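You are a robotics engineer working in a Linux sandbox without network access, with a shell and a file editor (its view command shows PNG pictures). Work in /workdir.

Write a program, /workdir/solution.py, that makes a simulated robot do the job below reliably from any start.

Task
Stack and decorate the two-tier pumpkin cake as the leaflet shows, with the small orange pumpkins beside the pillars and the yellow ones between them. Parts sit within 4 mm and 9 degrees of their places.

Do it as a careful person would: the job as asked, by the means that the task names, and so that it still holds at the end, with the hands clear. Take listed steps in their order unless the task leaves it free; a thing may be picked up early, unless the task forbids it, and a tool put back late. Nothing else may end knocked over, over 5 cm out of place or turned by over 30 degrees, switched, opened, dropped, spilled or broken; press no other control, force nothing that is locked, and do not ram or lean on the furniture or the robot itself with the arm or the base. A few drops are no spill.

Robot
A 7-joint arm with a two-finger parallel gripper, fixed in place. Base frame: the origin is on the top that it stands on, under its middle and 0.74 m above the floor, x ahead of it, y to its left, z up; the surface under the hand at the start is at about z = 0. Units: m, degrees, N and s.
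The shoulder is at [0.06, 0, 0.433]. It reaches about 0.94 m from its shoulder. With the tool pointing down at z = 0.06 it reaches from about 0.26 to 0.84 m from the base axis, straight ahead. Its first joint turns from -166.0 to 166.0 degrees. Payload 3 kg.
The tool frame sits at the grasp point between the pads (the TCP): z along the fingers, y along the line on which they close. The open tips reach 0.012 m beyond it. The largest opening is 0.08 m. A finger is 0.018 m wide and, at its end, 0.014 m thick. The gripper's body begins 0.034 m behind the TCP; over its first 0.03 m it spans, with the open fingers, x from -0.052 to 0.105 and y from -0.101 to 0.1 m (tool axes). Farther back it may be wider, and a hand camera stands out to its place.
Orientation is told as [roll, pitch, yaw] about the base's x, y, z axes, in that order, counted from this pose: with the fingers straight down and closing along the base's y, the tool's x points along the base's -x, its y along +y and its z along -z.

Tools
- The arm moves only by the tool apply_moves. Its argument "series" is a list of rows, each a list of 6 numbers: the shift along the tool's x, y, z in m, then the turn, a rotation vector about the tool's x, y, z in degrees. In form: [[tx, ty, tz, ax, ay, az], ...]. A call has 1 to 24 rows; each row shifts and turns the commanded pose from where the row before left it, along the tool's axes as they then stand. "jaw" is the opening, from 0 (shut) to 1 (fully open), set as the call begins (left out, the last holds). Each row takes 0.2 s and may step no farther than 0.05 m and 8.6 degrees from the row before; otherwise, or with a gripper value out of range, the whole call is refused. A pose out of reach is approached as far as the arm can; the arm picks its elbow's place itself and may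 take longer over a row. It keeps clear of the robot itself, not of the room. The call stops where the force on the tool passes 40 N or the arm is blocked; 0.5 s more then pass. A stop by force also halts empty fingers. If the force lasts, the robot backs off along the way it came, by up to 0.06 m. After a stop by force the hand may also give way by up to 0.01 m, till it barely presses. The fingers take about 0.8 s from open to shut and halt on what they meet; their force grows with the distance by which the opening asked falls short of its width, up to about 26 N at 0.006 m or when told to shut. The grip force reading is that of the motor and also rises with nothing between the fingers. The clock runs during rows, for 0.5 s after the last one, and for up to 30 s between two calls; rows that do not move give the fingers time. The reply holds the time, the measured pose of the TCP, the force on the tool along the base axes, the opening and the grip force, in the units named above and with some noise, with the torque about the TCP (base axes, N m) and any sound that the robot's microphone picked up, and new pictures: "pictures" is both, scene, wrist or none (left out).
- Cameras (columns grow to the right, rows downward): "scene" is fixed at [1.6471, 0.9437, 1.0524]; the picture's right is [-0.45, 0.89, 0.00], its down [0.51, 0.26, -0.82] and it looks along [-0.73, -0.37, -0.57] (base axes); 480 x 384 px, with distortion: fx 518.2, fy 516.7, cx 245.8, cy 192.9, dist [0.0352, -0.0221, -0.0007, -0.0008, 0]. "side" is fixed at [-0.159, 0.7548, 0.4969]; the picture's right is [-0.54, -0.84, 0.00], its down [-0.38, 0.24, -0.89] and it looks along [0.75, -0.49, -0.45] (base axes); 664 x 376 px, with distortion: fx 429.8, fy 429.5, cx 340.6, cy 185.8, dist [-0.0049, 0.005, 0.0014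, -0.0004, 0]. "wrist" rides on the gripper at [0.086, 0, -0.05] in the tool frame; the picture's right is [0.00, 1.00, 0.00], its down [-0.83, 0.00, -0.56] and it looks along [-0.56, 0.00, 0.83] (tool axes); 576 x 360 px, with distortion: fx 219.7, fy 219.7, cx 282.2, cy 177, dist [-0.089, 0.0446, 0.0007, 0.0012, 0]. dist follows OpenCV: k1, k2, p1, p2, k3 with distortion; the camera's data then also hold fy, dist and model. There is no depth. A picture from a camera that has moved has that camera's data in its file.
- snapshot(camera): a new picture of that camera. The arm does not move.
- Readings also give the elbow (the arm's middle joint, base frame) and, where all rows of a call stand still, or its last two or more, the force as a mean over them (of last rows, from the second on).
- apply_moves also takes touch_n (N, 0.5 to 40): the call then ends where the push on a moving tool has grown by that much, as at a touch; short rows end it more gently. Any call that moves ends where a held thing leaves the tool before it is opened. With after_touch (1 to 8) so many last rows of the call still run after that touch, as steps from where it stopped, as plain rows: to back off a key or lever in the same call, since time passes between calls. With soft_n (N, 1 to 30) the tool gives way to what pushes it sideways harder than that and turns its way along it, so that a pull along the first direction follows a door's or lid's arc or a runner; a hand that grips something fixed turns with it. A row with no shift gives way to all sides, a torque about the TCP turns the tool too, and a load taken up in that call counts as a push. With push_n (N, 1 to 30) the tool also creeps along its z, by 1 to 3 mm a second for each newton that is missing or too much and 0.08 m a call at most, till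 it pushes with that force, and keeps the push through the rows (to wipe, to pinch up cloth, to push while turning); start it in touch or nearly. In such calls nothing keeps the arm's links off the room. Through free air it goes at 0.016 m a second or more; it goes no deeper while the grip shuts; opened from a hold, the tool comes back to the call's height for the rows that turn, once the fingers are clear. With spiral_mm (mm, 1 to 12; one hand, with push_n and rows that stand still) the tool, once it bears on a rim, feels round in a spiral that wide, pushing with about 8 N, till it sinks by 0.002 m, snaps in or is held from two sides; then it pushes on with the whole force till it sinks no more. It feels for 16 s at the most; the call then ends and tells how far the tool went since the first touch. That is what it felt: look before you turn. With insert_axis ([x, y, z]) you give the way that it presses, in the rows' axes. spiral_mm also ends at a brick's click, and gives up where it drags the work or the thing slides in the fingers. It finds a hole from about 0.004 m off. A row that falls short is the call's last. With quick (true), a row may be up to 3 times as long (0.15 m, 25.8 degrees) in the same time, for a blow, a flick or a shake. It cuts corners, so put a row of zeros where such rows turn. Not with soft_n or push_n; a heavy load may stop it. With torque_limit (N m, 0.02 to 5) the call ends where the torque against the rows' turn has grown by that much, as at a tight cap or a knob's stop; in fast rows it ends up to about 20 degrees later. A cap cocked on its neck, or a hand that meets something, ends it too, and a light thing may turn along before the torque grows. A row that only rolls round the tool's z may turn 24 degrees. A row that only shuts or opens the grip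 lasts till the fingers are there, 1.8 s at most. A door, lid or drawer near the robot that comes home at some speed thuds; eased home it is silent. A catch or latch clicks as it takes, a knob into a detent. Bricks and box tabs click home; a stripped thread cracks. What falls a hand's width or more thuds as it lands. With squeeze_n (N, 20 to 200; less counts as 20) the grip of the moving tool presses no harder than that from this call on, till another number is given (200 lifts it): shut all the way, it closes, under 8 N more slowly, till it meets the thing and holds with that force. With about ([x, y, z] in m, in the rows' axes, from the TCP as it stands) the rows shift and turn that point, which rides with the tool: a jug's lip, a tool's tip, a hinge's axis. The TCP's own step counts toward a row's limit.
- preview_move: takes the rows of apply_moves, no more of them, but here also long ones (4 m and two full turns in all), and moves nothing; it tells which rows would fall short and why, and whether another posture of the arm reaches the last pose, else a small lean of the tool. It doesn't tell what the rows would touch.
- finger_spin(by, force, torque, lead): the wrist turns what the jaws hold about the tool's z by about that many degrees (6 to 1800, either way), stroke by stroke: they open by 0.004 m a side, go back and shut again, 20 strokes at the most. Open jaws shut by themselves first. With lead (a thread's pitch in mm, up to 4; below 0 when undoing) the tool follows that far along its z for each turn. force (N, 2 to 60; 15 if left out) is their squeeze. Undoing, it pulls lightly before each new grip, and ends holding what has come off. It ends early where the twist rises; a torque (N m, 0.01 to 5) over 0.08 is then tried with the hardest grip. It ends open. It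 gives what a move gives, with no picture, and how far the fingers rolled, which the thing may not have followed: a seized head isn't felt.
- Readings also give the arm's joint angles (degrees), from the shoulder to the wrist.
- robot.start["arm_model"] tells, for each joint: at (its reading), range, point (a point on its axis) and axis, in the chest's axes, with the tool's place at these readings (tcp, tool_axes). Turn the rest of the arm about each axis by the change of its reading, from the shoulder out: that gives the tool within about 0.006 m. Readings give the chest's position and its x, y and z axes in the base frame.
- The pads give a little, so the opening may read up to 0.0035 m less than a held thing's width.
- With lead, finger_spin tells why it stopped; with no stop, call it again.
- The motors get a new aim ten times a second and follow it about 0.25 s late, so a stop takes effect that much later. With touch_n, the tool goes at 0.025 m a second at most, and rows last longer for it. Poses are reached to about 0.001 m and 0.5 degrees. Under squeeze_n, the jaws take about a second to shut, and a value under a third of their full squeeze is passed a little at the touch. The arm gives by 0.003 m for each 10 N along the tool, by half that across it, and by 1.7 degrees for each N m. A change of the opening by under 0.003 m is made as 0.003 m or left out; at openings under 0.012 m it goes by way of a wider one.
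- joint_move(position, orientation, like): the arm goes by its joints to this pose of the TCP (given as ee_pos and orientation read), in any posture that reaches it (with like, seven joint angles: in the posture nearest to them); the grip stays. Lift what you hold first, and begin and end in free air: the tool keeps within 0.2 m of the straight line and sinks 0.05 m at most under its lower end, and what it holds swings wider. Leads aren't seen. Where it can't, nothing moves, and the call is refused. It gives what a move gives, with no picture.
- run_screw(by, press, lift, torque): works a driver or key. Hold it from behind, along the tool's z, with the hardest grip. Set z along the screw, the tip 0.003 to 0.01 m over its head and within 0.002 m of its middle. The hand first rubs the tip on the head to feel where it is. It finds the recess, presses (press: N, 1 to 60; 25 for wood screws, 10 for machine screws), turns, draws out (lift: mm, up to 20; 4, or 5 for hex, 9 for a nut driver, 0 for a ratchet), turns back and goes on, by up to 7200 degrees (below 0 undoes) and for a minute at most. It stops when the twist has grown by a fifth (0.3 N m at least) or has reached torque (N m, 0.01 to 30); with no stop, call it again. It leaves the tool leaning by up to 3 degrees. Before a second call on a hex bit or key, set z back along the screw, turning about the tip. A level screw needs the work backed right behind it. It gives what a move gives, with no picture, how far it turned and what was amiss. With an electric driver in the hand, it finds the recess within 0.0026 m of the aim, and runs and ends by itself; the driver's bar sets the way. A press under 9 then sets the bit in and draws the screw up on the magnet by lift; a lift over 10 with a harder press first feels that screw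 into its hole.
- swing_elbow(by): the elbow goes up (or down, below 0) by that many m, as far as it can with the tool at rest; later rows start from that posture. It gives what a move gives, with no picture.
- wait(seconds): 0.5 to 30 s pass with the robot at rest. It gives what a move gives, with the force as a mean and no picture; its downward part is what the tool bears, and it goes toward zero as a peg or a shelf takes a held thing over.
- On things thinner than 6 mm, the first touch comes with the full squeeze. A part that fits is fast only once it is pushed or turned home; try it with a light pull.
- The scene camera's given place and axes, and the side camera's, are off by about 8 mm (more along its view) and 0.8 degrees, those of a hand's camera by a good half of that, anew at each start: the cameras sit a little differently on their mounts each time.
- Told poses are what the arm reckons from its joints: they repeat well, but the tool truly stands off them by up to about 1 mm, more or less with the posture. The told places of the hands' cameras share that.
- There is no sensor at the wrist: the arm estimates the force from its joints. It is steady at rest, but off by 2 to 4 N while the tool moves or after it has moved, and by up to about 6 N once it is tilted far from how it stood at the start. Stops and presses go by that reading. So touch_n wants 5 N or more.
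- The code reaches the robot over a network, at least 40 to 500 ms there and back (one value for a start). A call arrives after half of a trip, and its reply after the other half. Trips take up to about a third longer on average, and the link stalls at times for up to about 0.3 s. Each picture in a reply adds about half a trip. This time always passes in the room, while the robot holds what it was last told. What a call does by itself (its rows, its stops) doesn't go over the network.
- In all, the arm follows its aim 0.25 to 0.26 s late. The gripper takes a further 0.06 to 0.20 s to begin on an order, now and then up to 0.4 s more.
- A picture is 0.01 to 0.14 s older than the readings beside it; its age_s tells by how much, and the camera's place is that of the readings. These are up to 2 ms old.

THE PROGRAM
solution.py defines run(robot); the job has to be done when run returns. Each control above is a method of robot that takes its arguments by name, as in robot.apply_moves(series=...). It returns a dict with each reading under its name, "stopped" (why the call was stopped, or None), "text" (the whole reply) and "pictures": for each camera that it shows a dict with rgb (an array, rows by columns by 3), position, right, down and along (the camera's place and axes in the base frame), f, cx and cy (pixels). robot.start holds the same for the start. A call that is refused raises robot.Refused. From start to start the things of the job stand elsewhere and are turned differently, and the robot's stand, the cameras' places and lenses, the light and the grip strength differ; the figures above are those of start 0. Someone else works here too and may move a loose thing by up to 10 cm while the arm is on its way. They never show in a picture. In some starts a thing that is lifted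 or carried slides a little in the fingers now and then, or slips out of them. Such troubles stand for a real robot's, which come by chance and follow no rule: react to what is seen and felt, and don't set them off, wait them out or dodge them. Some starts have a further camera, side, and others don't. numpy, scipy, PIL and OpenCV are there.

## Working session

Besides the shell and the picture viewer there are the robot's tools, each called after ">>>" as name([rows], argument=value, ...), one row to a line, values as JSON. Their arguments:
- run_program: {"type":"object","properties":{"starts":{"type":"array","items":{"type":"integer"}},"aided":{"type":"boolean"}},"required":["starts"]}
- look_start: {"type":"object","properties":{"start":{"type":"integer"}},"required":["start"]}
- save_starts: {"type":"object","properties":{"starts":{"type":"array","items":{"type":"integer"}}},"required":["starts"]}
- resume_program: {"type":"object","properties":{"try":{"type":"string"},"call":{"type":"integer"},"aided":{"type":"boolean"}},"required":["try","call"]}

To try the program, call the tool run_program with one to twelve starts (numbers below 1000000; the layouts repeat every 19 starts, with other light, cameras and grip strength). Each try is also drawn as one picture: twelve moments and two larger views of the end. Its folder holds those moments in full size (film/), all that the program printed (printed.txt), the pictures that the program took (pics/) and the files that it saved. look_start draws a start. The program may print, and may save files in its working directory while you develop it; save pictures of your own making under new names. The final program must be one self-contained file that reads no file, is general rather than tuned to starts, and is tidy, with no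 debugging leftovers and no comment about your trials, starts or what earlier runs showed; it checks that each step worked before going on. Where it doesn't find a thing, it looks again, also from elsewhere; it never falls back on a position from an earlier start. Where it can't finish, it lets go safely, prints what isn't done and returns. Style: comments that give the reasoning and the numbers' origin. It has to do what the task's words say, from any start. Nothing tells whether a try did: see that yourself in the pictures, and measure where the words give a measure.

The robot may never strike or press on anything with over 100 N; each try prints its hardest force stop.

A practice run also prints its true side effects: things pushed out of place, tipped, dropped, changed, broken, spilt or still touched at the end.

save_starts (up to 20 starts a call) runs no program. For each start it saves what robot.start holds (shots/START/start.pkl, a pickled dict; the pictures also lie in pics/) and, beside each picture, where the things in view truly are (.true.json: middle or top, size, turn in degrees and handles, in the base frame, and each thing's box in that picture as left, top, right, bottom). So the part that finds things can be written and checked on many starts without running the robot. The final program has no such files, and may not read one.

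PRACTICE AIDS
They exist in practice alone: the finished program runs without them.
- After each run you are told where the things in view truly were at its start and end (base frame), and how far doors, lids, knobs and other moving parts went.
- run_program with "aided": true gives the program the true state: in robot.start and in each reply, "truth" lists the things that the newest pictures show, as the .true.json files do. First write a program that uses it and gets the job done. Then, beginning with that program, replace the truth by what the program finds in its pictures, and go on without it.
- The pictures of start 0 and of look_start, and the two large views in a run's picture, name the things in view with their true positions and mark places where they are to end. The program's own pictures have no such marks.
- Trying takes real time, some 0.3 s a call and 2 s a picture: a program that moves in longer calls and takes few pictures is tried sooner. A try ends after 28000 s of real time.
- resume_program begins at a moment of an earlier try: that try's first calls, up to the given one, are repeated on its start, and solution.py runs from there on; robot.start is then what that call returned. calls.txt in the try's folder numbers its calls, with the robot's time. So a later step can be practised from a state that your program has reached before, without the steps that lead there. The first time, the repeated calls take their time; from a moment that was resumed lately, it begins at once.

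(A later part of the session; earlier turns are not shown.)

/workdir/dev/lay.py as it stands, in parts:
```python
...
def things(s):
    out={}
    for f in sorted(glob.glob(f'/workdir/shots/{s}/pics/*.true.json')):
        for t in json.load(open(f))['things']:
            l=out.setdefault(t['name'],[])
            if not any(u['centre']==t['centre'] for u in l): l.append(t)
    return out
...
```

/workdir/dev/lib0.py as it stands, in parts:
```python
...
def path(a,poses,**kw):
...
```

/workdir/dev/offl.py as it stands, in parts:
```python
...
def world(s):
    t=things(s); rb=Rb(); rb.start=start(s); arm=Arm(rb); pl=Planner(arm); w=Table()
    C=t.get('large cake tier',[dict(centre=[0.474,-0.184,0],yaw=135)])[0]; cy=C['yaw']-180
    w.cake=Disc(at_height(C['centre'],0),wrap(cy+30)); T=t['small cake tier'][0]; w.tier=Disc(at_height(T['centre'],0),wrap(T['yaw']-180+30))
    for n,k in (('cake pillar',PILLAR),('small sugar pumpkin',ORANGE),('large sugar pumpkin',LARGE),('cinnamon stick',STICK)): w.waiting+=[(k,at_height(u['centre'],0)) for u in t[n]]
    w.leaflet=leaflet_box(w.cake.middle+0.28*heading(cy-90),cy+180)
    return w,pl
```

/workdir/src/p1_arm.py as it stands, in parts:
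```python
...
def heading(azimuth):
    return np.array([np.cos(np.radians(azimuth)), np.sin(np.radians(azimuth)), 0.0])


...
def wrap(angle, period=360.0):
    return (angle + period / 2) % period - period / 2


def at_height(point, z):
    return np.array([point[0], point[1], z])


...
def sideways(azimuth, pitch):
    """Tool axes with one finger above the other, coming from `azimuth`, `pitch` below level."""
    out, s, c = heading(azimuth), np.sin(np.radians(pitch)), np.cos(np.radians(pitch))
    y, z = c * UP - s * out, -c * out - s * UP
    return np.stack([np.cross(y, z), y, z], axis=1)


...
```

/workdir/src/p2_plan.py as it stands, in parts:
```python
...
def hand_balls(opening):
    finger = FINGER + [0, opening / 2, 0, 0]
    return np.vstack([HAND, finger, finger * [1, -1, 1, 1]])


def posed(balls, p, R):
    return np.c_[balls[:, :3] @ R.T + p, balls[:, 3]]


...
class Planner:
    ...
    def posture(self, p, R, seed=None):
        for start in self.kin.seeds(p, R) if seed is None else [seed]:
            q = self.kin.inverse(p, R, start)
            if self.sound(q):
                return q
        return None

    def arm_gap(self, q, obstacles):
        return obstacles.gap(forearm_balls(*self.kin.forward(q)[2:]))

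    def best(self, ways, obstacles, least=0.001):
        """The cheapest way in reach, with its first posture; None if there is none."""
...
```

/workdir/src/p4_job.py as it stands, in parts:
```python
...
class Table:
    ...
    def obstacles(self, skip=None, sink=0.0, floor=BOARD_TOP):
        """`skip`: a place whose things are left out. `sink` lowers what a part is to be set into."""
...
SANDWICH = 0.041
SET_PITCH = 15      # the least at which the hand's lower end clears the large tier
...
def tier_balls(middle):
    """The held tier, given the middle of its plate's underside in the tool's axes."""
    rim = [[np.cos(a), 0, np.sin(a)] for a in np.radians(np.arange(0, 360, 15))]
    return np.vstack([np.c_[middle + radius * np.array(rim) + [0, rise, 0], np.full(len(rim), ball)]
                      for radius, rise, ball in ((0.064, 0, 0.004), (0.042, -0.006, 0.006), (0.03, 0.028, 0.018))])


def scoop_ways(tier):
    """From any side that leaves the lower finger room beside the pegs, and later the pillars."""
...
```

```bash
cd /workdir; cat src/p4_job.py; cat dev/offl.py; cat dev/t.py
```

```text
# ----------------------------------------------------------------------------------- the job

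CAMERA = np.array([0.087, 0.0, -0.05])      # in the tool's axes

Grip = namedtuple('Grip', 'kind tip axis')  # a held part's lower end and its axis, in the tool's axes


def part_balls(grip):
    kind = grip.kind
    if kind in (PILLAR, STICK):
        stations = [(h, kind.radius) for h in np.linspace(kind.radius, kind.top - kind.foot - kind.radius, 12)]
    else:
        stations = [(0.002, 0.002), (0.01, 0.002), ((kind.holder + kind.top) / 2 - kind.foot, kind.radius)]
    return np.array([[*(grip.tip + h * grip.axis), r] for h, r in stations])


def sight_balls(target):
    """Points on the line from the camera to `target` (tool axes), which must not be hidden."""
    way = CAMERA - target
    lengths = np.arange(0.02, np.linalg.norm(way), 0.01)
    return np.c_[target + lengths[:, None] * unit(way), np.zeros(len(lengths))]


def way_out(R):
    """Straight up; backward along the fingers where they lie nearly level under something."""
    return UP if R[2, 2] < -0.8 else -R[:, 2]


class Table:
    """Where the things are, as last seen."""

    def __init__(self):
        self.cake = self.tier = self.leaflet = None
        self.waiting = []       # (kind, place) of the parts in their holders
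        self.holders = []       # (kind, place) of the emptied holders
        self.filled = set()     # the PLACES that are done
        self.stacked = []       # (name, place, radius, top) of the tier and what stands on it

    def hole(self, place):
        return at_height(self.cake.middle + place.ring * heading(self.cake.yaw + place.angle), CAKE_TOP)

    def obstacles(self, skip=None, sink=0.0, floor=BOARD_TOP):
        """`skip`: a place whose things are left out. `sink` lowers what a part is to be set into."""
        drums = [(*p[:2], kind.radius, 0, kind.top) for kind, p in self.waiting]
        drums += [(*p[:2], 0.012 if kind is PILLAR else 0.009, 0, kind.holder) for kind, p in self.holders]
        if self.tier and not self.stacked:
            drums += [(*self.tier.middle[:2], PLATE_RADIUS, 0, PEDESTAL_TOP + PLATE_THICKNESS),
                      (*self.tier.middle[:2], TIER_RADIUS, 0, PEDESTAL_TOP + TIER_HEIGHT)]
        drums = [d for d in drums if skip is None or apart(d, skip) > 0.02]
        if self.cake:
            drums.append((*self.cake.middle[:2], CAKE_RADIUS, 0, CAKE_TOP - sink))
            drums += [(*self.hole(p)[:2], p.kind.radius, 0, CAKE_TOP - p.kind.sunk + p.kind.top - p.kind.foot)
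                      for p in self.filled]
        if self.stacked:
            drums.append((*self.stacked[0][1][:2], PLATE_RADIUS, 0, PILLAR_TOP + PLATE_THICKNESS))
            drums += [(*p[:2], radius, 0, top - sink) for _, p, radius, top in self.stacked]
        return Obstacles(drums, [self.leaflet] if self.leaflet else [], floor)


def pick_ways(kind, spot, lean):
    """Look from 6 cm back, slide in along the fingers, lift clear of the holder, and leave."""
    spread, shut = hand_balls(kind.opening), hand_balls(2 * kind.radius)
    for yaw in range(0, 360, 15 if kind is not STICK else 6):
        R = leaning(yaw, lean)
        fingers = R[:, 2]
        grasp = at_height(spot, kind.grip) - kind.short * fingers
        grip = Grip(kind, R.T @ (at_height(spot, kind.foot) - grasp), R.T @ UP)
        lifted = grasp + (kind.holder - kind.foot + 0.002) * UP
        sight = sight_balls(R.T @ (at_height(spot, kind.top) - grasp) + [0, 0, 0.06])
        poses = [grasp - 0.06 * fingers, grasp - 0.025 * fingers, grasp, lifted, lifted + 0.05 * way_out(R)]
        balls = [np.vstack([spread, sight]), spread, spread, shut, np.vstack([shut, part_balls(grip)])]
        yield Way(0.1 * kind.leans.index(lean), [(p, R) for p in poses], balls, (spot, grip))


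def set_ways(grip, hole, favoured=None):
    """Look from 35 mm out, come over the hole, sink the part, open; the part's axis is upright."""
    kind = grip.kind
    lean = np.degrees(np.arctan2(grip.axis[0], -grip.axis[2]))
    holding, spread = np.vstack([hand_balls(2 * kind.radius), part_balls(grip)]), hand_balls(kind.opening - 0.004)
    for yaw in range(0, 360, 10):
        R = leaning(yaw, -lean)
        over = hole - R @ grip.tip
        look = over + 0.008 * UP + 0.03 * way_out(R)
        poses = [look, over + 0.008 * UP, over - kind.sunk * UP]
        balls = [np.vstack([holding, sight_balls(R.T @ (hole - look))]), holding, spread]
        cost = 0.0 if favoured is None else abs(wrap(yaw - favoured)) / 600
        yield Way(cost, [(p, R) for p in poses], balls, None)


# The small tier is wider than the jaws open and its plate is too thin to carry it in a pinch, so it
# is taken as a sandwich: one finger under the plate, the other on the icing. The hand is 0.2 m tall
# this way round and can only get under the plate pitched by 29 degrees; the lower finger then tips
# the tier on its pedestal till both are nearly parallel. Each stage is (distance of the lower pad's
# heel from the tier's axis, its height, the hand's pitch); the tip stops 2 mm short of the pedestal.
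SCOOP = [(0.088, 0.061, 29), (0.068, 0.050, 29), (0.050, 0.050, 29), (0.050, 0.052, 27.5),
         (0.050, 0.0595, 21), (0.050, 0.063, 19)]
LIFT = [(0.006, 15), (0.03, 14), (0.13, 14)]    # (rise, pitch) with the tier in the grip
# The cake springs back from a fifth of its height, where it pushes with about 8 N. This opening
# gets there in one go; a wider one lets it slide out, a much narrower one dents it.
SANDWICH = 0.041
SET_PITCH = 15      # the least at which the hand's lower end clears the large tier


def scoop_pose(middle, azimuth, reach, height, pitch):
    R = sideways(azimuth, pitch)
    return at_height(middle + reach * heading(azimuth), height) + R @ [0, FULL_OPENING / 2, 0.005], R


def tier_balls(middle):
    """The held tier, given the middle of its plate's underside in the tool's axes."""
    rim = [[np.cos(a), 0, np.sin(a)] for a in np.radians(np.arange(0, 360, 15))]
    return np.vstack([np.c_[middle + radius * np.array(rim) + [0, rise, 0], np.full(len(rim), ball)]
                      for radius, rise, ball in ((0.064, 0, 0.004), (0.042, -0.006, 0.006), (0.03, 0.028, 0.018))])


def scoop_ways(tier):
    """From any side that leaves the lower finger room beside the pegs, and later the pillars."""
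    spread = hand_balls(FULL_OPENING)
    holding = np.vstack([hand_balls(SANDWICH), tier_balls(np.array([0, -0.023, 0.047]))])
    for azimuth in tier.yaw + np.arange(0, 360, 2):
        offset = wrap(azimuth - tier.yaw, 120)
        if abs(offset) < 23:
            continue
        poses = [scoop_pose(tier.middle, azimuth, *stage) for stage in SCOOP]
        poses.insert(0, (poses[0][0] + 0.1 * UP, poses[0][1]))
        poses += [(poses[-1][0] + rise * UP, sideways(azimuth, pitch)) for rise, pitch in LIFT]
        balls = [spread] * (len(poses) - len(LIFT)) + [holding] * len(LIFT)
        yield Way(max(0, 34 - abs(offset)) / 15, poses, balls, azimuth)

import sys,time; sys.path.insert(0,'/workdir/dev')
for f in ('p1_arm','p0_kit','p2_plan','p4_job'): exec(open(f'/workdir/src/{f}.py').read())
from rect import start; from lay import things
class Rb: pass
def leaflet_box(c,yaw):
    R=turned('z',yaw)@turned('x',-30.5); f=np.array([c[0],c[1],0.133])+turned('z',yaw)@[0,-0.018,0]
    return (f+R@[0,0.03,0],R,np.array([0.21,0.03,0.154]))
def world(s):
    t=things(s); rb=Rb(); rb.start=start(s); arm=Arm(rb); pl=Planner(arm); w=Table()
    C=t.get('large cake tier',[dict(centre=[0.474,-0.184,0],yaw=135)])[0]; cy=C['yaw']-180
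    w.cake=Disc(at_height(C['centre'],0),wrap(cy+30)); T=t['small cake tier'][0]; w.tier=Disc(at_height(T['centre'],0),wrap(T['yaw']-180+30))
    for n,k in (('cake pillar',PILLAR),('small sugar pumpkin',ORANGE),('large sugar pumpkin',LARGE),('cinnamon stick',STICK)): w.waiting+=[(k,at_height(u['centre'],0)) for u in t[n]]
    w.leaflet=leaflet_box(w.cake.middle+0.28*heading(cy-90),cy+180)
    return w,pl
from offl import *
np.set_printoptions(suppress=True,precision=3,linewidth=200)
w,pl=world(0); w.holders=[x for x in w.waiting if x[0] in (PILLAR,ORANGE)]; w.waiting=[x for x in w.waiting if x[0] not in (PILLAR,ORANGE)]; w.filled=set(PLACES)
ob=w.obstacles(skip=w.tier.middle,floor=-0.01)
for b in scoop_ways(w.tier):
  if round(b.note) in (117,123,129):
    print(b.note,[int(1e3*ob.gap(posed(x,*pp))) for x,pp in zip(b.balls,b.poses)]); q=pl.kin.seeds(*b.poses[0])[0]; print(q)
    for p,R in b.poses:
        q2=pl.kin.inverse(p,R,q); print(None if q2 is None else (np.round(q2),int(1e3*pl.arm_gap(q2,ob)))); q=q if q2 is None else q2
```

```bash
cd /workdir; cat dev/rect.py dev/ba.py dev/mont.py dev/lay.py dev/pr.sh dev/show.py; cat dev/tier_t.py; cat solution.py | head -80
```

```text
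import pickle,glob,cv2,numpy as np
def project(pic,P):
    d=np.asarray(P)-pic['position']
    z=d@pic['along']; x=d@pic['right']/z; y=d@pic['down']/z
    k1,k2,p1,p2,k3=pic['dist']; r2=x*x+y*y; k=1+k1*r2+k2*r2**2+k3*r2**3
    return np.stack([pic['f']*(x*k+2*p1*x*y+p2*(r2+2*x*x))+pic['cx'],pic['fy']*(y*k+p1*(r2+2*y*y)+2*p2*x*y)+pic['cy']],-1)
def rays(pic,uv):
    uv=np.asarray(uv,float).reshape(-1,1,2)
    K=np.array([[pic['f'],0,pic['cx']],[0,pic['fy'],pic['cy']],[0,0,1]])
    n=cv2.undistortPointsIter(uv,K,np.array(pic['dist'],float),None,None,(3,30,1e-9)).reshape(-1,2)
    return n[:,:1]*pic['right']+n[:,1:]*pic['down']+pic['along']
def onz(pic,uv,z):
    d=rays(pic,uv); return pic['position']+d*((z-pic['position'][2])/d[:,2])[:,None]
def ortho(pic,x0,x1,y0,y1,z,res):
    X,Y=np.meshgrid(np.arange(x0,x1,res),np.arange(y1,y0,-res))
    uv=project(pic,np.stack([X,Y,X*0+z],-1)).astype(np.float32)
    return cv2.remap(pic['rgb'],uv[...,0],uv[...,1],cv2.INTER_CUBIC)[...,::-1].copy()
def start(s): return pickle.load(open(f'/workdir/shots/{s}/start.pkl','rb'))
def tri(obs):
    A=np.zeros((3,3)); b=np.zeros(3)
    for pic,uv in obs:
        d=rays(pic,uv)[0]; d/=np.linalg.norm(d); M=np.eye(3)-np.outer(d,d); A+=M; b+=M@pic['position']
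    return np.linalg.solve(A,b)
def L(run,k): return pickle.load(open(glob.glob(f'/workdir/runs/{run:03d}_*/s{k:03d}*.pkl')[0],'rb'))
from rect import *; from mont import *
from scipy.optimize import least_squares
from scipy.spatial.transform import Rotation as Rot
from scipy.ndimage import map_coordinates
np.set_printoptions(suppress=True,precision=4,linewidth=200)
def circ(pic,c,r,z,span):
    g=pic['rgb'].astype(float).mean(2)
    a=np.linspace(0,2*np.pi,32,endpoint=False); e=np.stack([np.cos(a),np.sin(a),0*a],1)
    c=np.array([c[0],c[1],z])
    X,Y=np.meshgrid(*[np.arange(-r-0.005,r+0.005,0.0004)]*2)
    uv=project(pic,c+np.stack([X,Y,0*X],-1)); v=map_coordinates(g,[uv[...,1],uv[...,0]],order=1)
    if uv[...,1].max()>245 or uv.min()<0: return None
    m=v<0.6*np.percentile(v,80)
    if m.sum()<20: return None
    c=c+[X[m].mean(),Y[m].mean(),0]
    for it in range(2):
        t=np.linspace(r-span,r+span,41)
        uv=project(pic,c+e[:,None]*t[None,:,None]); v=map_coordinates(g,[uv[...,1],uv[...,0]],order=3)
        lev=(v[:,:6].mean(1)+v[:,-6:].mean(1))/2
        k=np.array([np.interp(l,np.maximum.accumulate(x),t) for x,l in zip(v,lev)])
        s=np.linalg.lstsq(np.c_[e[:,:2],np.ones(32)],k,rcond=None)[0]
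        c[:2]+=s[:2]; r=s[2]
    return project(pic,c),r
if __name__=='__main__':
  for run,ks,C in ((6,range(6),(0.465,0.255)),(4,range(3),(0.465,0.205))):
    pics=[L(run,k) for k in ks]
    H=[(0.045,a,0.0085) for a in (30,150,270)]+[(0.081,a,0.003) for a in (30,150,210,270,330)]
    obs=[]
    for i,p in enumerate(pics):
        for j,(r,a,hr) in enumerate(H):
            o=circ(p,np.array(C)+r*np.array([np.cos(np.radians(a)),np.sin(np.radians(a))]),hr,0.075,0.002)
            if o: obs.append((i,j,o[0],o[1]))
    print(len(obs),np.array([o[3] for o in obs])*1e3)
    def res(x,free=True):
        out=[]
        P=[]
        for i,p in enumerate(pics):
            R=np.stack([p['right'],p['down'],p['along']],1); q=dict(p); d=x[12+6*i:18+6*i]
            q['position']=p['position']+R@(x[:3]+d[:3]); R=R@Rot.from_rotvec(x[3:6]+d[3:]).as_matrix(); q['right'],q['down'],q['along']=R.T; P.append(q)
            out+=list(d[:3]/0.0005)+list(d[3:]/0.0008)
        for i,j,uv,_ in obs:
            r=x[10] if j<3 else x[11]; a=np.radians(H[j][1])+x[9]
            out+=list((project(P[i],x[6:9]+[r*np.cos(a),r*np.sin(a),0])-uv)/0.12)
        return np.r_[out,x[:3]/0.004,x[3:6]/0.008]
    s=least_squares(res,np.r_[np.zeros(6),C,0.075,0,0.045,0.081,np.zeros(6*len(pics))],x_scale=1e-3)
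    sd=np.sqrt(np.diag(np.linalg.inv(s.jac.T@s.jac)))
    print(s.x[:12]*1e3,'\n',sd[:12]*1e3,'\nrms px',np.sqrt(np.mean(s.fun[6*len(pics):-6]**2))*0.12); print(s.x[12:].reshape(-1,6)*1e3)
import cv2,numpy as np,sys
def mont(ims,n,out='/workdir/dev/a.png'):
    h=max(i.shape[0] for i in ims); w=max(i.shape[1] for i in ims)
    ims=[np.pad(i,((0,h-i.shape[0]),(0,w-i.shape[1]),(0,0))) for i in ims]
    while len(ims)%n: ims.append(ims[0]*0)
    cv2.imwrite(out,np.vstack([np.hstack(ims[i:i+n]) for i in range(0,len(ims),n)]))
def up(i,k): return cv2.resize(i,None,fx=k,fy=k,interpolation=cv2.INTER_CUBIC)
def gam(i,g): return (255*(i/255.)**g).astype(np.uint8)
import json,glob,numpy as np
def things(s):
    out={}
    for f in sorted(glob.glob(f'/workdir/shots/{s}/pics/*.true.json')):
        for t in json.load(open(f))['things']:
            l=out.setdefault(t['name'],[])
            if not any(u['centre']==t['centre'] for u in l): l.append(t)
    return out
if __name__=='__main__':
  for s in range(19):
    t=things(s); C=t['large cake tier'][0]; T=t['small cake tier'][0]; Lf=t.get('cake leaflet',[dict(centre=[0,0],yaw=0)])[0]
    d=np.array(C['centre'][:2])-T['centre'][:2]; by=(T['yaw'])%360-180; cy=C['yaw']%360-180
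    print(s,'T',T['centre'][:2],'by',by,'cy',cy,'dist %.3f'%np.linalg.norm(d),'dir rel board %.0f'%((np.degrees(np.arctan2(d[1],d[0]))-by)%360),'leaf',Lf['centre'][:2],Lf['yaw'],'reach %.3f'%np.hypot(T['centre'][0]-.06,T['centre'][1]),'side' if glob.glob(f'/workdir/shots/{s}/pics/*side.png') else '')
sed -e 's/ q \[[^]]*\]//; s/like \[[^]]*\]//; s/fk err \[[^]]*\]//; s/ deg \[[^]]*\]//; s/ M \[[^]]*\]//; s/None \[\]//' /workdir/runs/$1*/printed.txt | cut -c1-200
import sys,glob
from mont import *
run=sys.argv[1]; mode=sys.argv[2]
fs=sorted(glob.glob(f'/workdir/runs/{run}_*/s[0-9]*.png'))
if len(sys.argv)>3: fs=[fs[int(k)] for k in sys.argv[3:]]
out=[]
for f in fs:
    i=cv2.imread(f)
    if i.shape[1]==576:
        i=up(gam(np.rot90(i[100:350,130:440],1),.8),1.2) if mode=='side' else up(gam(i[::-1,::-1][0:300,170:420],.8),1.6)
    i=i.copy(); cv2.putText(i,f.split('/')[-1][:-4],(5,20),0,0.6,(0,255,0),2); out.append(i)
mont(out,5)
def run(robot):
    a=begin(robot); K=np.array([0.465,0.255,0])
    T=np.array([0.757,0.209,0]); phi=127; e=az(phi)
    def pose(r,z,th,w):
        R,u,n=side_tool(phi,th,1)
        return T+r*e+z*Z+w/2*n+0.005*u,R
    a.go(a.p+0.08*Z,jaw=1)
    p,R=pose(0.068,0.050,29,0.08); u=R[:,2]
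    jm(a,p-0.02*u+0.12*Z,R,like=np.array([31,50,0,88,-86,56,-129.]))
    a.go(p-0.02*u+0.02*Z,R,step=0.02); a.go(p-0.02*u,R,step=0.004); a.go(p,R,step=0.004)
    a.go(*pose(RR,0.050,29,0.08),step=0.004); r=RR; sh=0
    if DRAG:
        path(a,[(*pose(r,0.055,29,0.08),2),(*pose(r+DRAG,0.055,29,0.08),4),(*pose(r+DRAG,0.050,29,0.08),2)]); trs(a,'drag',T,e)
        a.go(*pose(r,0.050,29,0.08),step=0.003); trs(a,'in2',T,e)
    a.go(*pose(r,0.052,27.5,0.08),step=0.002,turn=1)
    a.go(*pose(r,0.0595,21,0.08),step=0.002,turn=1)
    a.go(*pose(r,0.063,19,0.08),step=0.002,turn=1); trs(a,'tip2',T,e)
    a.r=robot.apply_moves(series=[[0]*6]*3,jaw=W/0.08); trs(a,'shut',T,e)
    p,R=a.cmd
    a.go(p+0.006*Z,side_tool(phi,15,1)[0],step=0.002,turn=1.5)
    a.go(p+0.03*Z,side_tool(phi,12,1)[0],step=0.005,turn=1.5); trs(a,'lift30',T,e)
    a.go(p+0.13*Z,side_tool(phi,12,1)[0],step=0.01,turn=1.5); trs(a,'up',T,e)
    a.r=robot.wait(seconds=15); trs(a,'up',T,e)
    t=truth(a,'small cake')[0]
    R=a.R; c=R.T@(np.array(t[0])-a.p); h=-a.r['grip_width']/2-0.0008; c[1]=h; print('in hand',c)
    rel=phi-(t[1]+180); far=c+0.045*np.array([np.sin(np.radians(rel-270)),0,-np.cos(np.radians(rel-270))]); print(far)
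    M=K+0.045*az(270)+0.127*Z; phi=rel; e=az(phi)
    R,u,n=side_tool(phi,15,1); p=M-R@far
    jm(a,p+0.07*Z,R,like=np.array([65,51,0,114,-71,95,-104.])); trs(a,'over',K,e)
    a.go(p+0.018*Z-0.0025*e,R,step=0.01); a.go(p+0.008*Z-0.002*e,R,step=0.002); a.go(p+0.002*Z-0.0005*e,R,step=0.002)
    jaw(a,0.08,3)
    a.go(a.cmd[0]+0.012*e-0.002*Z,R,step=0.003); a.go(a.cmd[0]+0.012*e-0.008*Z,R,step=0.003); a.go(a.cmd[0]+0.03*e,R,step=0.006); trs(a,'away',K,e)
import numpy as np, cv2, pickle
from scipy.spatial.transform import Rotation as Rot
R0=np.diag([-1.,1,-1])
def rot(rpy): return Rot.from_euler('xyz',rpy,degrees=True).as_matrix()@R0
def rpy(R): return Rot.from_matrix(R@R0).as_euler('xyz',degrees=True)
def tool(yaw,lean=0,roll=0):
    # lean>0: fingers point forward (along yaw); roll about the forward axis
    return Rot.from_euler('z',yaw,degrees=True).as_matrix()@Rot.from_euler('y',-lean,degrees=True).as_matrix()@Rot.from_euler('x',roll,degrees=True).as_matrix()@R0
CAM=np.array([0.086,0,-0.05]); ALONG=np.array([-0.563,0,0.826])
class Arm:
    verbose=False
    def __init__(s,robot):
        s.robot=robot; s.r=robot.start; s.n=0; s.log=[]; s.cmd=(s.p,s.R)
    @property
    def p(s): return np.array(s.r['ee_pos'])
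    @property
    def R(s): return rot(s.r['orientation'])
    def rows(s,p,R,step=0.04,turn=8.0):
        p0,Ra=s.cmd
        rv=Rot.from_matrix(Ra.T@R).as_rotvec()
        n=int(max(1,np.ceil(np.linalg.norm(p-p0)/step),np.ceil(np.degrees(np.linalg.norm(rv))/turn)))
        out=[]
        for i in range(n):
            Ri=Ra@Rot.from_rotvec(rv*i/n).as_matrix()
            out.append([*(Ri.T@(p-p0)/n),*np.degrees(rv/n)])
        return [[float(x) for x in r] for r in out]
    def go(s,p,R=None,step=0.04,turn=8.0,**kw):
        p=np.array(p,float); R=s.R if R is None else R
        rows=s.rows(p,R,step,turn)
        for i in range(0,len(rows),24):
            s.r=s.robot.apply_moves(series=rows[i:i+24],**kw)
            if s.r['stopped']: break
        s.cmd=(s.p,s.R) if s.r['stopped'] else (p,R)
        if s.r['stopped'] or np.linalg.norm(s.p-p)>0.0016 or s.verbose: print('go',np.round(p,4),'err mm',np.round((s.p-p)*1000,1),'deg',np.round(np.degrees(Rot.from_matrix(s.R@R.T).as_rotvec()),1),'F',s.r['contact_force'],'M',s.r['moment'],'w',s.r['grip_width'],s.r['grip_force'],'q',np.round(s.r['joint angles']).astype(int),'t',s.r['clock'],s.r['stopped'],[l for l in s.r['text'].split('\n') if ':' not in l or 'sound' in l])
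        return s.r
    def snap(s,cam='wrist',tag=''):
        r=s.robot.snapshot(camera=cam)
        pic=r['pictures'][cam]
        d=dict(pic); d['ee_pos']=s.p; d['R']=s.R; d['truth']=r.get('truth'); d['w']=s.r['grip_width']
        pickle.dump(d,open(f's{s.n:03d}_{tag}.pkl','wb'))
        cv2.imwrite(f's{s.n:03d}_{tag}.png',pic['rgb'][...,::-1])
        s.n+=1
        return pic
    def view(s,target,R,d,tag='',**kw):
        s.go(np.array(target)-R@ALONG*d-R@CAM,R,**kw)
        return s.snap('wrist',tag)
class Kin:
    def __init__(s,start):
        m=start['arm_model']; C=np.array(start['chest axes']).T; o=np.array(start['chest position'])
        s.q0=np.array(m['at']); s.lo,s.hi=np.array(m['range']).T
        s.pt=np.array(m['point'])@C.T+o; s.ax=np.array(m['axis'])@C.T; s.ax/=np.linalg.norm(s.ax,axis=1)[:,None]
        s.tcp=C@m['tcp']+o; s.Rt=Rot.from_matrix(C@np.array(m['tool_axes']).T).as_matrix()
    def fk(s,q):
        Rs=Rot.from_rotvec(s.ax*np.radians(q-s.q0)[:,None]).as_matrix()
        R=np.eye(3); t=np.zeros(3); P=np.empty((7,3)); A=np.empty((7,3))
        for i in range(7):
            P[i]=R@s.pt[i]+t; A[i]=R@s.ax[i]
            R=R@Rs[i]; t=P[i]-R@s.pt[i]
        return R@s.tcp+t,R@s.Rt,P,A
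    def ik(s,p,R,q,w=np.array([.3,.3,2,.3,1,.3,.1]),pref=None):
        q=np.array(q,float); pref=q.copy() if pref is None else pref
        for it in range(80):
            pp,RR,P,A=s.fk(q)
            e=np.r_[p-pp,0.3*Rot.from_matrix(R@RR.T).as_rotvec()]
            J=np.vstack([np.cross(A,pp-P).T,0.3*A.T])
            Ji=J.T@np.linalg.inv(J@J.T+1e-4*np.eye(6))
            g=w*np.radians(pref-q)*0.2+ (np.exp((s.lo-q)/8)-np.exp((q-s.hi)/8))*0.5
            dq=Ji@e+(g-Ji@(J@g))*(it<60)
            dq*=min(1,0.3/np.abs(dq).max())
            q=np.clip(q+np.degrees(dq),s.lo+1,s.hi-1)
        return q if np.linalg.norm(e)<1e-3 else None
def seed(p,R):
    az=np.degrees(np.arctan2(p[1],p[0]-0.06)); f=R[:,1]; yaw=np.degrees(np.arctan2(-f[0],f[1]))
    q7=(az-yaw+225)%360-225
    return np.array([az,15,0,125,0,45,q7])
def jm(a,p,R,like=None):
    p=np.array(p,float)
    q=a.kin.ik(p,R,seed(p,R) if like is None else like)
    if q is None: raise RuntimeError(f'NO IK {p} {rpy(R)}')
    try: a.r=a.robot.joint_move(position=[float(x) for x in p],orientation=[float(x) for x in rpy(R)],like=[float(x) for x in q])
```

View /workdir/start0/pics/000_scene.png

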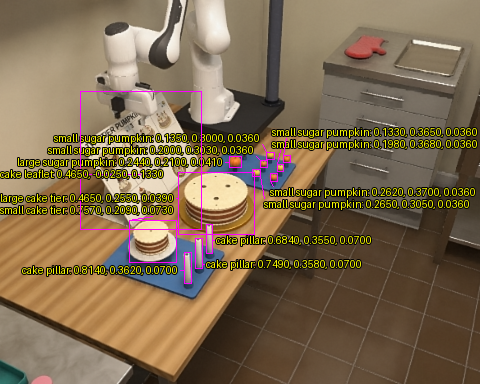

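View /workdir/start0/pics/000_wrist.png

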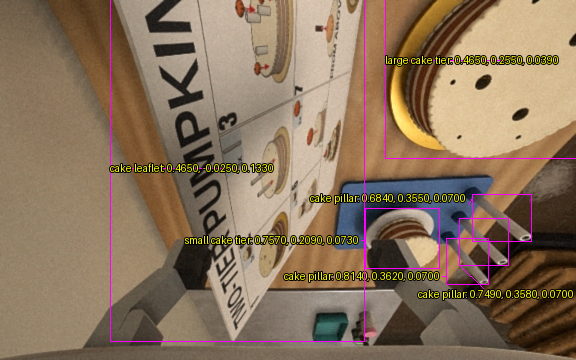

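View /workdir/start0/pics/000_side.png

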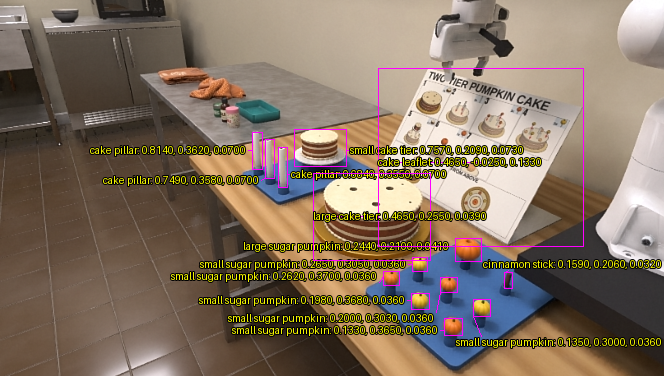

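```bash
cd /workdir/dev; python lay.py 2>&1 | tail -22; python - <<'E'
import sys; sys.path.insert(0,'/workdir/dev')
from lay import things
for s in range(19):
    t=things(s); print(s,{k:len(v) for k,v in t.items()})
E
```

```text
0 T [0.757, 0.209] by 3.0 cy 0.0 dist 0.296 dir rel board 168 leaf [0.465, -0.025] 180.0 reach 0.728 side
1 T [0.676, -0.42] by -40.0 cy -45.0 dist 0.311 dir rel board 171 leaf [0.275, -0.379] 134.0 reach 0.746 side
2 T [0.733, 0.237] by -5.0 cy 0.0 dist 0.269 dir rel board 181 leaf [0.403, -0.033] 173.0 reach 0.714 side
3 T [0.736, 0.23] by 5.0 cy 0.0 dist 0.272 dir rel board 170 leaf [0.487, -0.025] -176.0 reach 0.714 side
4 T [0.763, 0.248] by 0.0 cy 0.0 dist 0.298 dir rel board 179 leaf [0, 0] 0 reach 0.745 side
5 T [0.775, 0.211] by 1.0 cy 0.0 dist 0.313 dir rel board 171 leaf [0, 0] 0 reach 0.745 side
6 T [0.749, 0.232] by 3.0 cy 0.0 dist 0.285 dir rel board 172 leaf [0.462, -0.028] 179.0 reach 0.727 side
7 T [0.757, 0.234] by 11.0 cy 0.0 dist 0.293 dir rel board 165 leaf [0.436, -0.031] -174.0 reach 0.735 side
8 T [0.734, 0.234] by -6.0 cy 0.0 dist 0.270 dir rel board 182 leaf [0, 0] 0 reach 0.713 side
Traceback (most recent call last):
  File "/workdir/dev/lay.py", line 11, in <module>
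    t=things(s); C=t['large cake tier'][0]; T=t['small cake tier'][0]; Lf=t.get('cake leaflet',[dict(centre=[0,0],yaw=0)])[0]
                   ~^^^^^^^^^^^^^^^^^^^
KeyError: 'large cake tier'
0 {'cake pillar': 3, 'small sugar pumpkin': 6, 'small cake tier': 1, 'large sugar pumpkin': 1, 'cinnamon stick': 1, 'cake leaflet': 1, 'large cake tier': 1}
1 {'cake pillar': 3, 'small sugar pumpkin': 6, 'small cake tier': 1, 'large sugar pumpkin': 1, 'cinnamon stick': 1, 'large cake tier': 1, 'cake leaflet': 1, 'decoration board': 1}
2 {'cake pillar': 3, 'small sugar pumpkin': 6, 'small cake tier': 1, 'large sugar pumpkin': 1, 'cinnamon stick': 1, 'cake leaflet': 1, 'large cake tier': 1}
3 {'cake pillar': 3, 'small sugar pumpkin': 6, 'small cake tier': 1, 'large sugar pumpkin': 1, 'cinnamon stick': 1, 'large cake tier': 1, 'cake leaflet': 1, 'tier board': 1, 'decoration board': 1}
4 {'cake pillar': 3, 'small sugar pumpkin': 6, 'small cake tier': 1, 'large sugar pumpkin': 1, 'cinnamon stick': 1, 'large cake tier': 1, 'decoration board': 1}
5 {'cake pillar': 3, 'small sugar pumpkin': 6, 'small cake tier': 1, 'large sugar pumpkin': 1, 'cinnamon stick': 1, 'decoration board': 1, 'large cake tier': 1}
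6 {'cake pillar': 3, 'small sugar pumpkin': 6, 'small cake tier': 1, 'large sugar pumpkin': 1, 'cinnamon stick': 1, 'cake leaflet': 1, 'large cake tier': 1}
7 {'cake pillar': 3, 'small sugar pumpkin': 6, 'small cake tier': 1, 'large sugar pumpkin': 1, 'cinnamon stick': 1, 'cake leaflet': 1, 'large cake tier': 1}
8 {'cake pillar': 3, 'small sugar pumpkin': 6, 'small cake tier': 1, 'large sugar pumpkin': 1, 'cinnamon stick': 1, 'large cake tier': 1, 'decoration board': 1}
9 {'cake pillar': 3, 'small sugar pumpkin': 6, 'small cake tier': 1, 'large sugar pumpkin': 1, 'cinnamon stick': 1, 'decoration board': 1}
10 {'cake pillar': 3, 'small sugar pumpkin': 6, 'small cake tier': 1, 'large sugar pumpkin': 1, 'cinnamon stick': 1, 'large cake tier': 1, 'decoration board': 1}
11 {'cake pillar': 3, 'small sugar pumpkin': 6, 'small cake tier': 1, 'large sugar pumpkin': 1, 'cinnamon stick': 1, 'large cake tier': 1, 'cake leaflet': 1}
12 {'cake pillar': 3, 'small sugar pumpkin': 6, 'small cake tier': 1, 'large sugar pumpkin': 1, 'cinnamon stick': 1, 'cake leaflet': 1, 'large cake tier': 1}
13 {'cake pillar': 3, 'small sugar pumpkin': 6, 'small cake tier': 1, 'large sugar pumpkin': 1, 'cinnamon stick': 1, 'large cake tier': 1, 'decoration board': 1, 'tier board': 1, 'cake leaflet': 1}
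14 {'cake pillar': 3, 'small sugar pumpkin': 6, 'small cake tier': 1, 'large sugar pumpkin': 1, 'cinnamon stick': 1, 'decoration board': 1, 'large cake tier': 1}
15 {'cake pillar': 3, 'small sugar pumpkin': 6, 'small cake tier': 1, 'large sugar pumpkin': 1, 'cinnamon stick': 1, 'large cake tier': 1, 'cake leaflet': 1, 'decoration board': 1, 'tier board': 1}
16 {'cake pillar': 3, 'small sugar pumpkin': 6, 'small cake tier': 1, 'large sugar pumpkin': 1, 'cinnamon stick': 1, 'large cake tier': 1, 'decoration board': 1, 'cake leaflet': 1}
17 {'cake pillar': 3, 'small sugar pumpkin': 6, 'small cake tier': 1, 'large sugar pumpkin': 1, 'cinnamon stick': 1, 'cake leaflet': 1, 'large cake tier': 1}
18 {'cake pillar': 3, 'small sugar pumpkin': 6, 'small cake tier': 1, 'large sugar pumpkin': 1, 'cinnamon stick': 1, 'cake leaflet': 1, 'large cake tier': 1}
```

```bash
cd /workdir/dev; python t.py
```

```text
117.0 [98, -1, -1, 6, 5, 4, 4, 3, 25, 119]
[  36.739   45.       0.     100.     -70.      80.    -125.   ]
(array([  35.,   57.,    0.,   74.,  -63.,   77., -140.]), 135)
(array([  35.,   71.,   -0.,   63.,  -64.,   75., -137.]), 59)
(array([  33.,   72.,   -0.,   63.,  -65.,   74., -137.]), 41)
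(array([  31.,   72.,   -0.,   64.,  -66.,   72., -137.]), 36)
(array([  32.,   72.,   -0.,   63.,  -67.,   74., -137.]), 35)
(array([  33.,   74.,   -0.,   61.,  -71.,   80., -136.]), 31)
(array([  34.,   75.,   -0.,   60.,  -72.,   81., -136.]), 31)
(array([  35.,   76.,   -0.,   58.,  -74.,   85., -135.]), 27)
(array([  35.,   73.,   -0.,   61.,  -75.,   86., -135.]), 44)
(array([  35.,   59.,   -0.,   72.,  -74.,   87., -138.]), 120)
123.0 [98, -1, -1, 5, 5, 4, 4, 3, 24, 109]
[  36.661   45.       0.     100.     -70.      80.    -125.   ]
(array([  34.,   53.,    0.,   82.,  -68.,   71., -139.]), 124)
(array([  34.,   66.,   -0.,   73.,  -69.,   69., -135.]), 43)
(array([  32.,   68.,   -0.,   71.,  -71.,   68., -135.]), 28)
(array([  31.,   68.,   -0.,   71.,  -72.,   67., -135.]), 24)
(array([  31.,   68.,   -0.,   71.,  -73.,   68., -135.]), 24)
(array([  33.,   70.,   -0.,   70.,  -76.,   74., -133.]), 21)
(array([  33.,   70.,   -0.,   69.,  -77.,   76., -132.]), 21)
(array([  34.,   71.,   -0.,   68.,  -79.,   79., -132.]), 19)
(array([  34.,   68.,   -0.,   71.,  -80.,   80., -132.]), 33)
(array([  34.,   54.,   -0.,   81.,  -79.,   81., -136.]), 113)
129.0 [91, 5, 0, 7, 7, 5, 5, 4, 25, 101]
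[  36.526   45.       0.     100.     -70.      80.    -125.   ]
(array([  33.,   49.,    0.,   89.,  -73.,   65., -137.]), 118)
(array([  33.,   63.,   -0.,   80.,  -76.,   64., -132.]), 31)
(array([  31.,   64.,   -0.,   78.,  -77.,   63., -133.]), 17)
(array([  30.,   65.,   -0.,   77.,  -78.,   62., -133.]), 16)
(array([  30.,   65.,   -0.,   77.,  -79.,   63., -132.]), 15)
(array([  32.,   66.,   -0.,   77.,  -82.,   69., -130.]), 10)
(array([  33.,   66.,   -0.,   76.,  -83.,   71., -130.]), 9)
(array([  33.,   67.,   -0.,   76.,  -85.,   75., -129.]), 5)
(array([  33.,   64.,   -0.,   78.,  -86.,   76., -129.]), 23)
(array([  34.,   51.,    0.,   87.,  -84.,   76., -134.]), 110)
```

```bash
cd /workdir; python - <<'E'
import re
s=open('src/p4_job.py').read()
s=s.replace("SCOOP = [(0.088, 0.061, 29), (0.068, 0.050, 29),","SCOOP = [(0.088, 0.063, 34), (0.068, 0.050, 31),")
s+='''

HeldTier = namedtuple('HeldTier', 'middle offset')  # plate's middle (tool axes); hand's azimuth from a peg
# (rise, shift toward the hand) of the far peg over its pillar's mouth: the tilted peg points 3 mm
# back at its tip, so it comes down on that slant. Then the open lower finger draws out and sinks,
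# which lets the near pegs down into their pillars, and leaves under the plate.
LOWER = [(0.07, 0.0), (0.018, -0.0025), (0.008, -0.002), (0.002, -0.0005)]
LEAVE = [(0.0, 0.0115), (-0.008, 0.0235), (-0.008, 0.06)]


def stack_ways(held, cake):
    """The tier comes down tilted, far peg first; any of the three pillars may take that peg."""
    holding, spread = np.vstack([hand_balls(SANDWICH), tier_balls(held.middle)]), hand_balls(FULL_OPENING)
    far = wrap(held.offset - 180, 120) + 180
    peg = held.middle + PILLAR_RING * np.array([np.sin(np.radians(far)), 0, -np.cos(np.radians(far))])
    for pillar in cake.yaw + np.array([0, 120, 240]):
        azimuth = pillar + far
        R = sideways(azimuth, SET_PITCH)
        seated = at_height(cake.middle + PILLAR_RING * heading(pillar), PILLAR_TOP) - R @ peg
        poses = [(seated + rise * UP + shift * heading(azimuth), R) for rise, shift in LOWER + LEAVE]
        balls = [holding] + [hand_balls(SANDWICH)] * (len(LOWER) - 1) + [spread] * len(LEAVE)
        yield Way(0.0, poses, balls, azimuth)
'''
open('src/p4_job.py','w').write(s)
E
cat > dev/t.py <<'E'
from offl import *
np.set_printoptions(suppress=True,precision=3,linewidth=200)
for s in range(19):
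  w,pl=world(s); w.holders=[x for x in w.waiting if x[0] in (PILLAR,ORANGE)]; w.waiting=[x for x in w.waiting if x[0] not in (PILLAR,ORANGE)]; w.filled=set(PLACES)
  ob=w.obstacles(skip=w.tier.middle,floor=-0.01); t0=time.time()
  b=pl.best(scoop_ways(w.tier),ob)
  if b is None: print(s,'none'); continue
  off=wrap(b.note-w.tier.yaw,120)
  print(s,'az',round(b.note%360),'off',round(off),'cost %.2f'%b.cost,np.round(b.q),[int(1e3*ob.gap(posed(x,*pp))) for x,pp in zip(b.balls,b.poses)],min(int(1e3*pl.arm_gap(pl.posture(*pp,b.q),ob)) for pp in b.poses),'%.1f'%(time.time()-t0))
  for c in stack_ways(HeldTier(np.array([0,-0.0223,0.047]),off),w.cake):
    q=pl.posture(*c.poses[0])
    if q is not None: print('     ',round(c.note%360),np.round(q),[int(1e3*ob.gap(posed(x,*pp))) for x,pp in zip(c.balls,c.poses)],[None if pl.posture(*pp,q) is None else int(1e3*pl.arm_gap(pl.posture(*pp,q),ob)) for pp in c.poses])
E
cd dev; python t.py
```

```text
0 az 119 off -34 cost 1.73 [  33.   54.    0.   78.  -61.   71. -141.] [105, 5, 1, 6, 6, 4, 4, 3, 25, 115] 24 0.9
      356 [ 19.  54.  -0.  75.  26. 122. -69.] [58, 18, 14, 8, 12, 16, 27] [204, 157, 149, 145, 149, 150, None]
      116 [  58.   33.    0.  115.  -55.   93. -117.] [58, 18, 14, 8, 12, 16, 27] [200, 158, 151, 147, 152, 154, 178]
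1 az 76 off -34 cost 1.59 [ -19.   52.    0.   82.  -67.   64. -143.] [105, 5, 1, 7, 7, 5, 5, 4, 25, 122] 37 1.0
      311 [-34.  53.  -0.  77.  18. 124. -76.] [58, 18, 14, 8, 12, 16, 27] [206, 159, 151, 146, 151, 152, 175]
      71 [   4.   26.    0.  129.  -63.   86. -114.] [58, 18, 14, 8, 12, 16, 27] [201, 159, 152, 149, 154, 155, 180]
2 az 111 off -34 cost 1.65 [  37.   60.    0.   68.  -54.   81. -141.] [105, 5, 1, 7, 7, 5, 5, 4, 25, 122] 51 0.9
      356 [ 19.  54.  -0.  75.  26. 122. -70.] [58, 18, 14, 8, 12, 16, 27] [205, 157, 149, 145, 149, 150, None]
      116 [  58.   33.    0.  115.  -55.   93. -117.] [58, 18, 14, 8, 12, 16, 27] [200, 159, 151, 147, 152, 154, 178]
3 az 121 off -34 cost 1.79 [  36.   52.    0.   82.  -62.   70. -140.] [105, 5, 1, 6, 6, 4, 5, 3, 25, 106] 30 0.9
      356 [ 19.  54.  -0.  75.  26. 122. -70.] [58, 18, 14, 8, 12, 16, 27] [204, 157, 149, 145, 149, 150, None]
      116 [  58.   33.    0.  115.  -55.   93. -117.] [58, 18, 14, 8, 12, 16, 27] [200, 159, 151, 147, 152, 154, 178]
4 az 126 off -24 cost 2.04 [  35.   54.    0.   78.  -64.   67. -143.] [106, 10, 2, 7, 7, 5, 5, 5, 25, 117] 30 0.9
      6 [ 22.  58.  -0.  68.  20. 127. -74.] [56, 15, 13, 7, 4, 13, 24] [202, 159, 152, 149, 153, 154, None]
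      126 [  59.   29.    0.  123.  -63.   87. -116.] [56, 15, 13, 7, 4, 13, 24] [197, 155, 147, 142, 147, 148, 173]
5 az 183 off 32 cost 0.75 [  17.   38.    1.  106. -146.   22. -114.] [65, 9, 26, 24, 24, 18, 15, 7, 23, 90] 60 0.9
      182 [  51.    9.   -0.  158. -128.   66. -101.] [58, 20, 14, 8, 10, 18, 19] [201, 162, 154, 149, 150, 141, 127]
      62 [  44.   56.   -0.   70.  -22.  125. -108.] [58, 20, 14, 8, 10, 18, 29] [205, 159, 150, 146, 151, 151, None]
6 az 119 off -34 cost 1.73 [  35.   55.    0.   76.  -60.   73. -142.] [105, 5, 1, 6, 6, 4, 4, 3, 25, 117] 37 1.3
      356 [ 19.  54.  -0.  75.  26. 122. -70.] [58, 18, 14, 8, 12, 16, 27] [204, 157, 149, 145, 149, 150, None]
      116 [  58.   33.    0.  115.  -55.   93. -117.] [58, 18, 14, 8, 12, 16, 27] [200, 158, 151, 147, 152, 154, 178]
7 az 127 off -34 cost 1.76 [  34.   51.    0.   83.  -66.   65. -142.] [105, 5, 1, 6, 6, 4, 4, 3, 25, 108] 23 2.2
      356 [ 19.  54.  -0.  75.  26. 122. -69.] [58, 18, 14, 8, 12, 16, 27] [205, 157, 149, 145, 149, 150, None]
      116 [  58.   33.    0.  115.  -55.   93. -117.] [58, 18, 14, 8, 12, 16, 27] [200, 159, 151, 147, 152, 154, 178]
8 az 120 off -24 cost 2.02 [  36.   53.    0.   81.  -61.   71. -140.] [106, 10, 2, 7, 7, 5, 6, 5, 25, 109] 31 2.1
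      6 [ 22.  58.  -0.  67.  20. 127. -74.] [56, 15, 13, 7, 4, 13, 24] [202, 159, 152, 149, 153, 154, None]
      126 [  59.   29.    0.  123.  -63.   87. -116.] [56, 15, 13, 7, 4, 13, 24] [197, 155, 147, 142, 147, 148, 173]
9 az 63 off -38 cost 1.78 [ -17.   56.    0.   74.  -57.   76. -141.] [105, 5, 1, 6, 6, 4, 4, 3, 25, 121] 66 2.2
      307 [-35.  51.  -0.  79.  20. 122. -74.] [56, 14, 12, 8, 12, 12, 22] [205, 157, 149, 145, 149, 150, 173]
      67 [   4.   27.    0.  126.  -60.   88. -114.] [56, 14, 12, 8, 12, 12, 22] [202, 161, 153, 148, 153, 154, 178]
10 az 114 off -24 cost 2.15 [  36.   57.    0.   72.  -56.   77. -141.] [106, 10, 2, 7, 7, 5, 5, 4, 25, 121] 44 2.4
      6 [ 22.  58.  -0.  67.  20. 127. -74.] [56, 15, 13, 7, 4, 13, 24] [202, 159, 152, 149, 153, 154, None]
      126 [  59.   29.    0.  123.  -63.   87. -116.] [56, 15, 13, 7, 4, 13, 24] [198, 155, 147, 143, 147, 148, 173]
11 az 187 off 26 cost 0.97 [  18.   40.    1.  102. -148.   20. -115.] [69, 10, 26, 24, 24, 21, 17, 10, 26, 96] 62 1.7
      176 [  53.   10.   -0.  155. -119.   68. -103.] [57, 18, 13, 7, 6, 15, 22] [203, 160, 153, 149, 151, 142, 132]
      56 [  41.   59.   -0.   66.  -18.  128. -105.] [57, 18, 13, 7, 6, 15, 26] [203, 160, 153, 149, 154, 155, None]
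12 az 115 off -34 cost 1.72 [  30.   54.    0.   79.  -61.   71. -141.] [105, 5, 1, 6, 6, 4, 4, 3, 25, 122] 41 1.1
      356 [ 15.  51.  -0.  80.  21. 121. -74.] [58, 18, 14, 8, 12, 16, 27] [206, 158, 150, 146, 150, 151, 175]
      116 [  54.   28.    0.  124.  -58.   89. -114.] [58, 18, 14, 8, 12, 16, 27] [201, 159, 152, 148, 153, 155, 179]
13 az 294 off 28 cost 0.66 [ -5.  62.  12.  65.  40.  82. -37.] [112, 42, 26, 24, 24, 25, 27, 28, 51, 121] 32 0.8
      178 [  52.   10.   -0.  156. -122.   67. -102.] [57, 20, 13, 7, 7, 16, 20] [204, 161, 154, 150, 151, 142, 130]
      58 [  42.   58.   -0.   67.  -19.  128. -106.] [57, 20, 13, 7, 7, 16, 29] [204, 161, 153, 148, 153, 154, None]
14 az 140 off -34 cost 2.17 [  29.   53.    0.   81.  -76.   53. -147.] [105, 5, 1, 6, 6, 4, 4, 3, 25, 122] 14 1.1
      356 [ 19.  54.  -0.  75.  26. 122. -69.] [58, 18, 14, 8, 12, 16, 27] [205, 157, 149, 145, 149, 150, None]
      116 [  58.   33.    0.  115.  -55.   93. -117.] [58, 18, 14, 8, 12, 16, 27] [200, 159, 152, 147, 153, 154, 179]
15 az 130 off -34 cost 1.76 [  28.   51.    0.   84.  -71.   59. -144.] [105, 5, 1, 6, 6, 4, 4, 3, 25, 122] 23 2.1
      356 [ 15.  51.  -0.  80.  21. 121. -74.] [58, 18, 14, 8, 12, 16, 27] [206, 158, 150, 146, 150, 151, 175]
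      116 [  54.   28.    0.  124.  -58.   89. -114.] [58, 18, 14, 8, 12, 16, 27] [201, 159, 152, 148, 153, 155, 179]
16 az 121 off -34 cost 1.79 [  36.   55.    0.   76.  -61.   71. -142.] [105, 5, 1, 6, 6, 4, 5, 3, 25, 119] 36 2.3
      356 [ 19.  54.  -0.  75.  26. 122. -69.] [58, 18, 14, 8, 12, 16, 27] [205, 157, 149, 145, 149, 150, None]
      116 [  58.   33.    0.  115.  -55.   93. -117.] [58, 18, 14, 8, 12, 16, 27] [200, 159, 151, 147, 152, 154, 178]
17 az 131 off -34 cost 1.71 [  29.   53.    0.   80.  -71.   59. -146.] [105, 5, 1, 6, 6, 4, 4, 3, 25, 122] 25 2.8
      356 [ 15.  51.  -0.  80.  21. 121. -74.] [58, 18, 14, 8, 12, 16, 27] [206, 158, 150, 146, 150, 151, 175]
      116 [  54.   28.    0.  124.  -58.   89. -114.] [58, 18, 14, 8, 12, 16, 27] [201, 159, 152, 148, 153, 155, 179]
18 az 117 off -34 cost 1.74 [  35.   59.    0.   69.  -58.   76. -144.] [105, 5, 1, 6, 6, 4, 5, 3, 25, 122] 41 2.4
      356 [ 19.  54.  -0.  75.  26. 122. -69.] [58, 18, 14, 8, 12, 16, 27] [205, 157, 149, 145, 149, 150, None]
      116 [  58.   33.    0.  115.  -55.   93. -117.] [58, 18, 14, 8, 12, 16, 27] [200, 159, 151, 147, 152, 154, 178]
```

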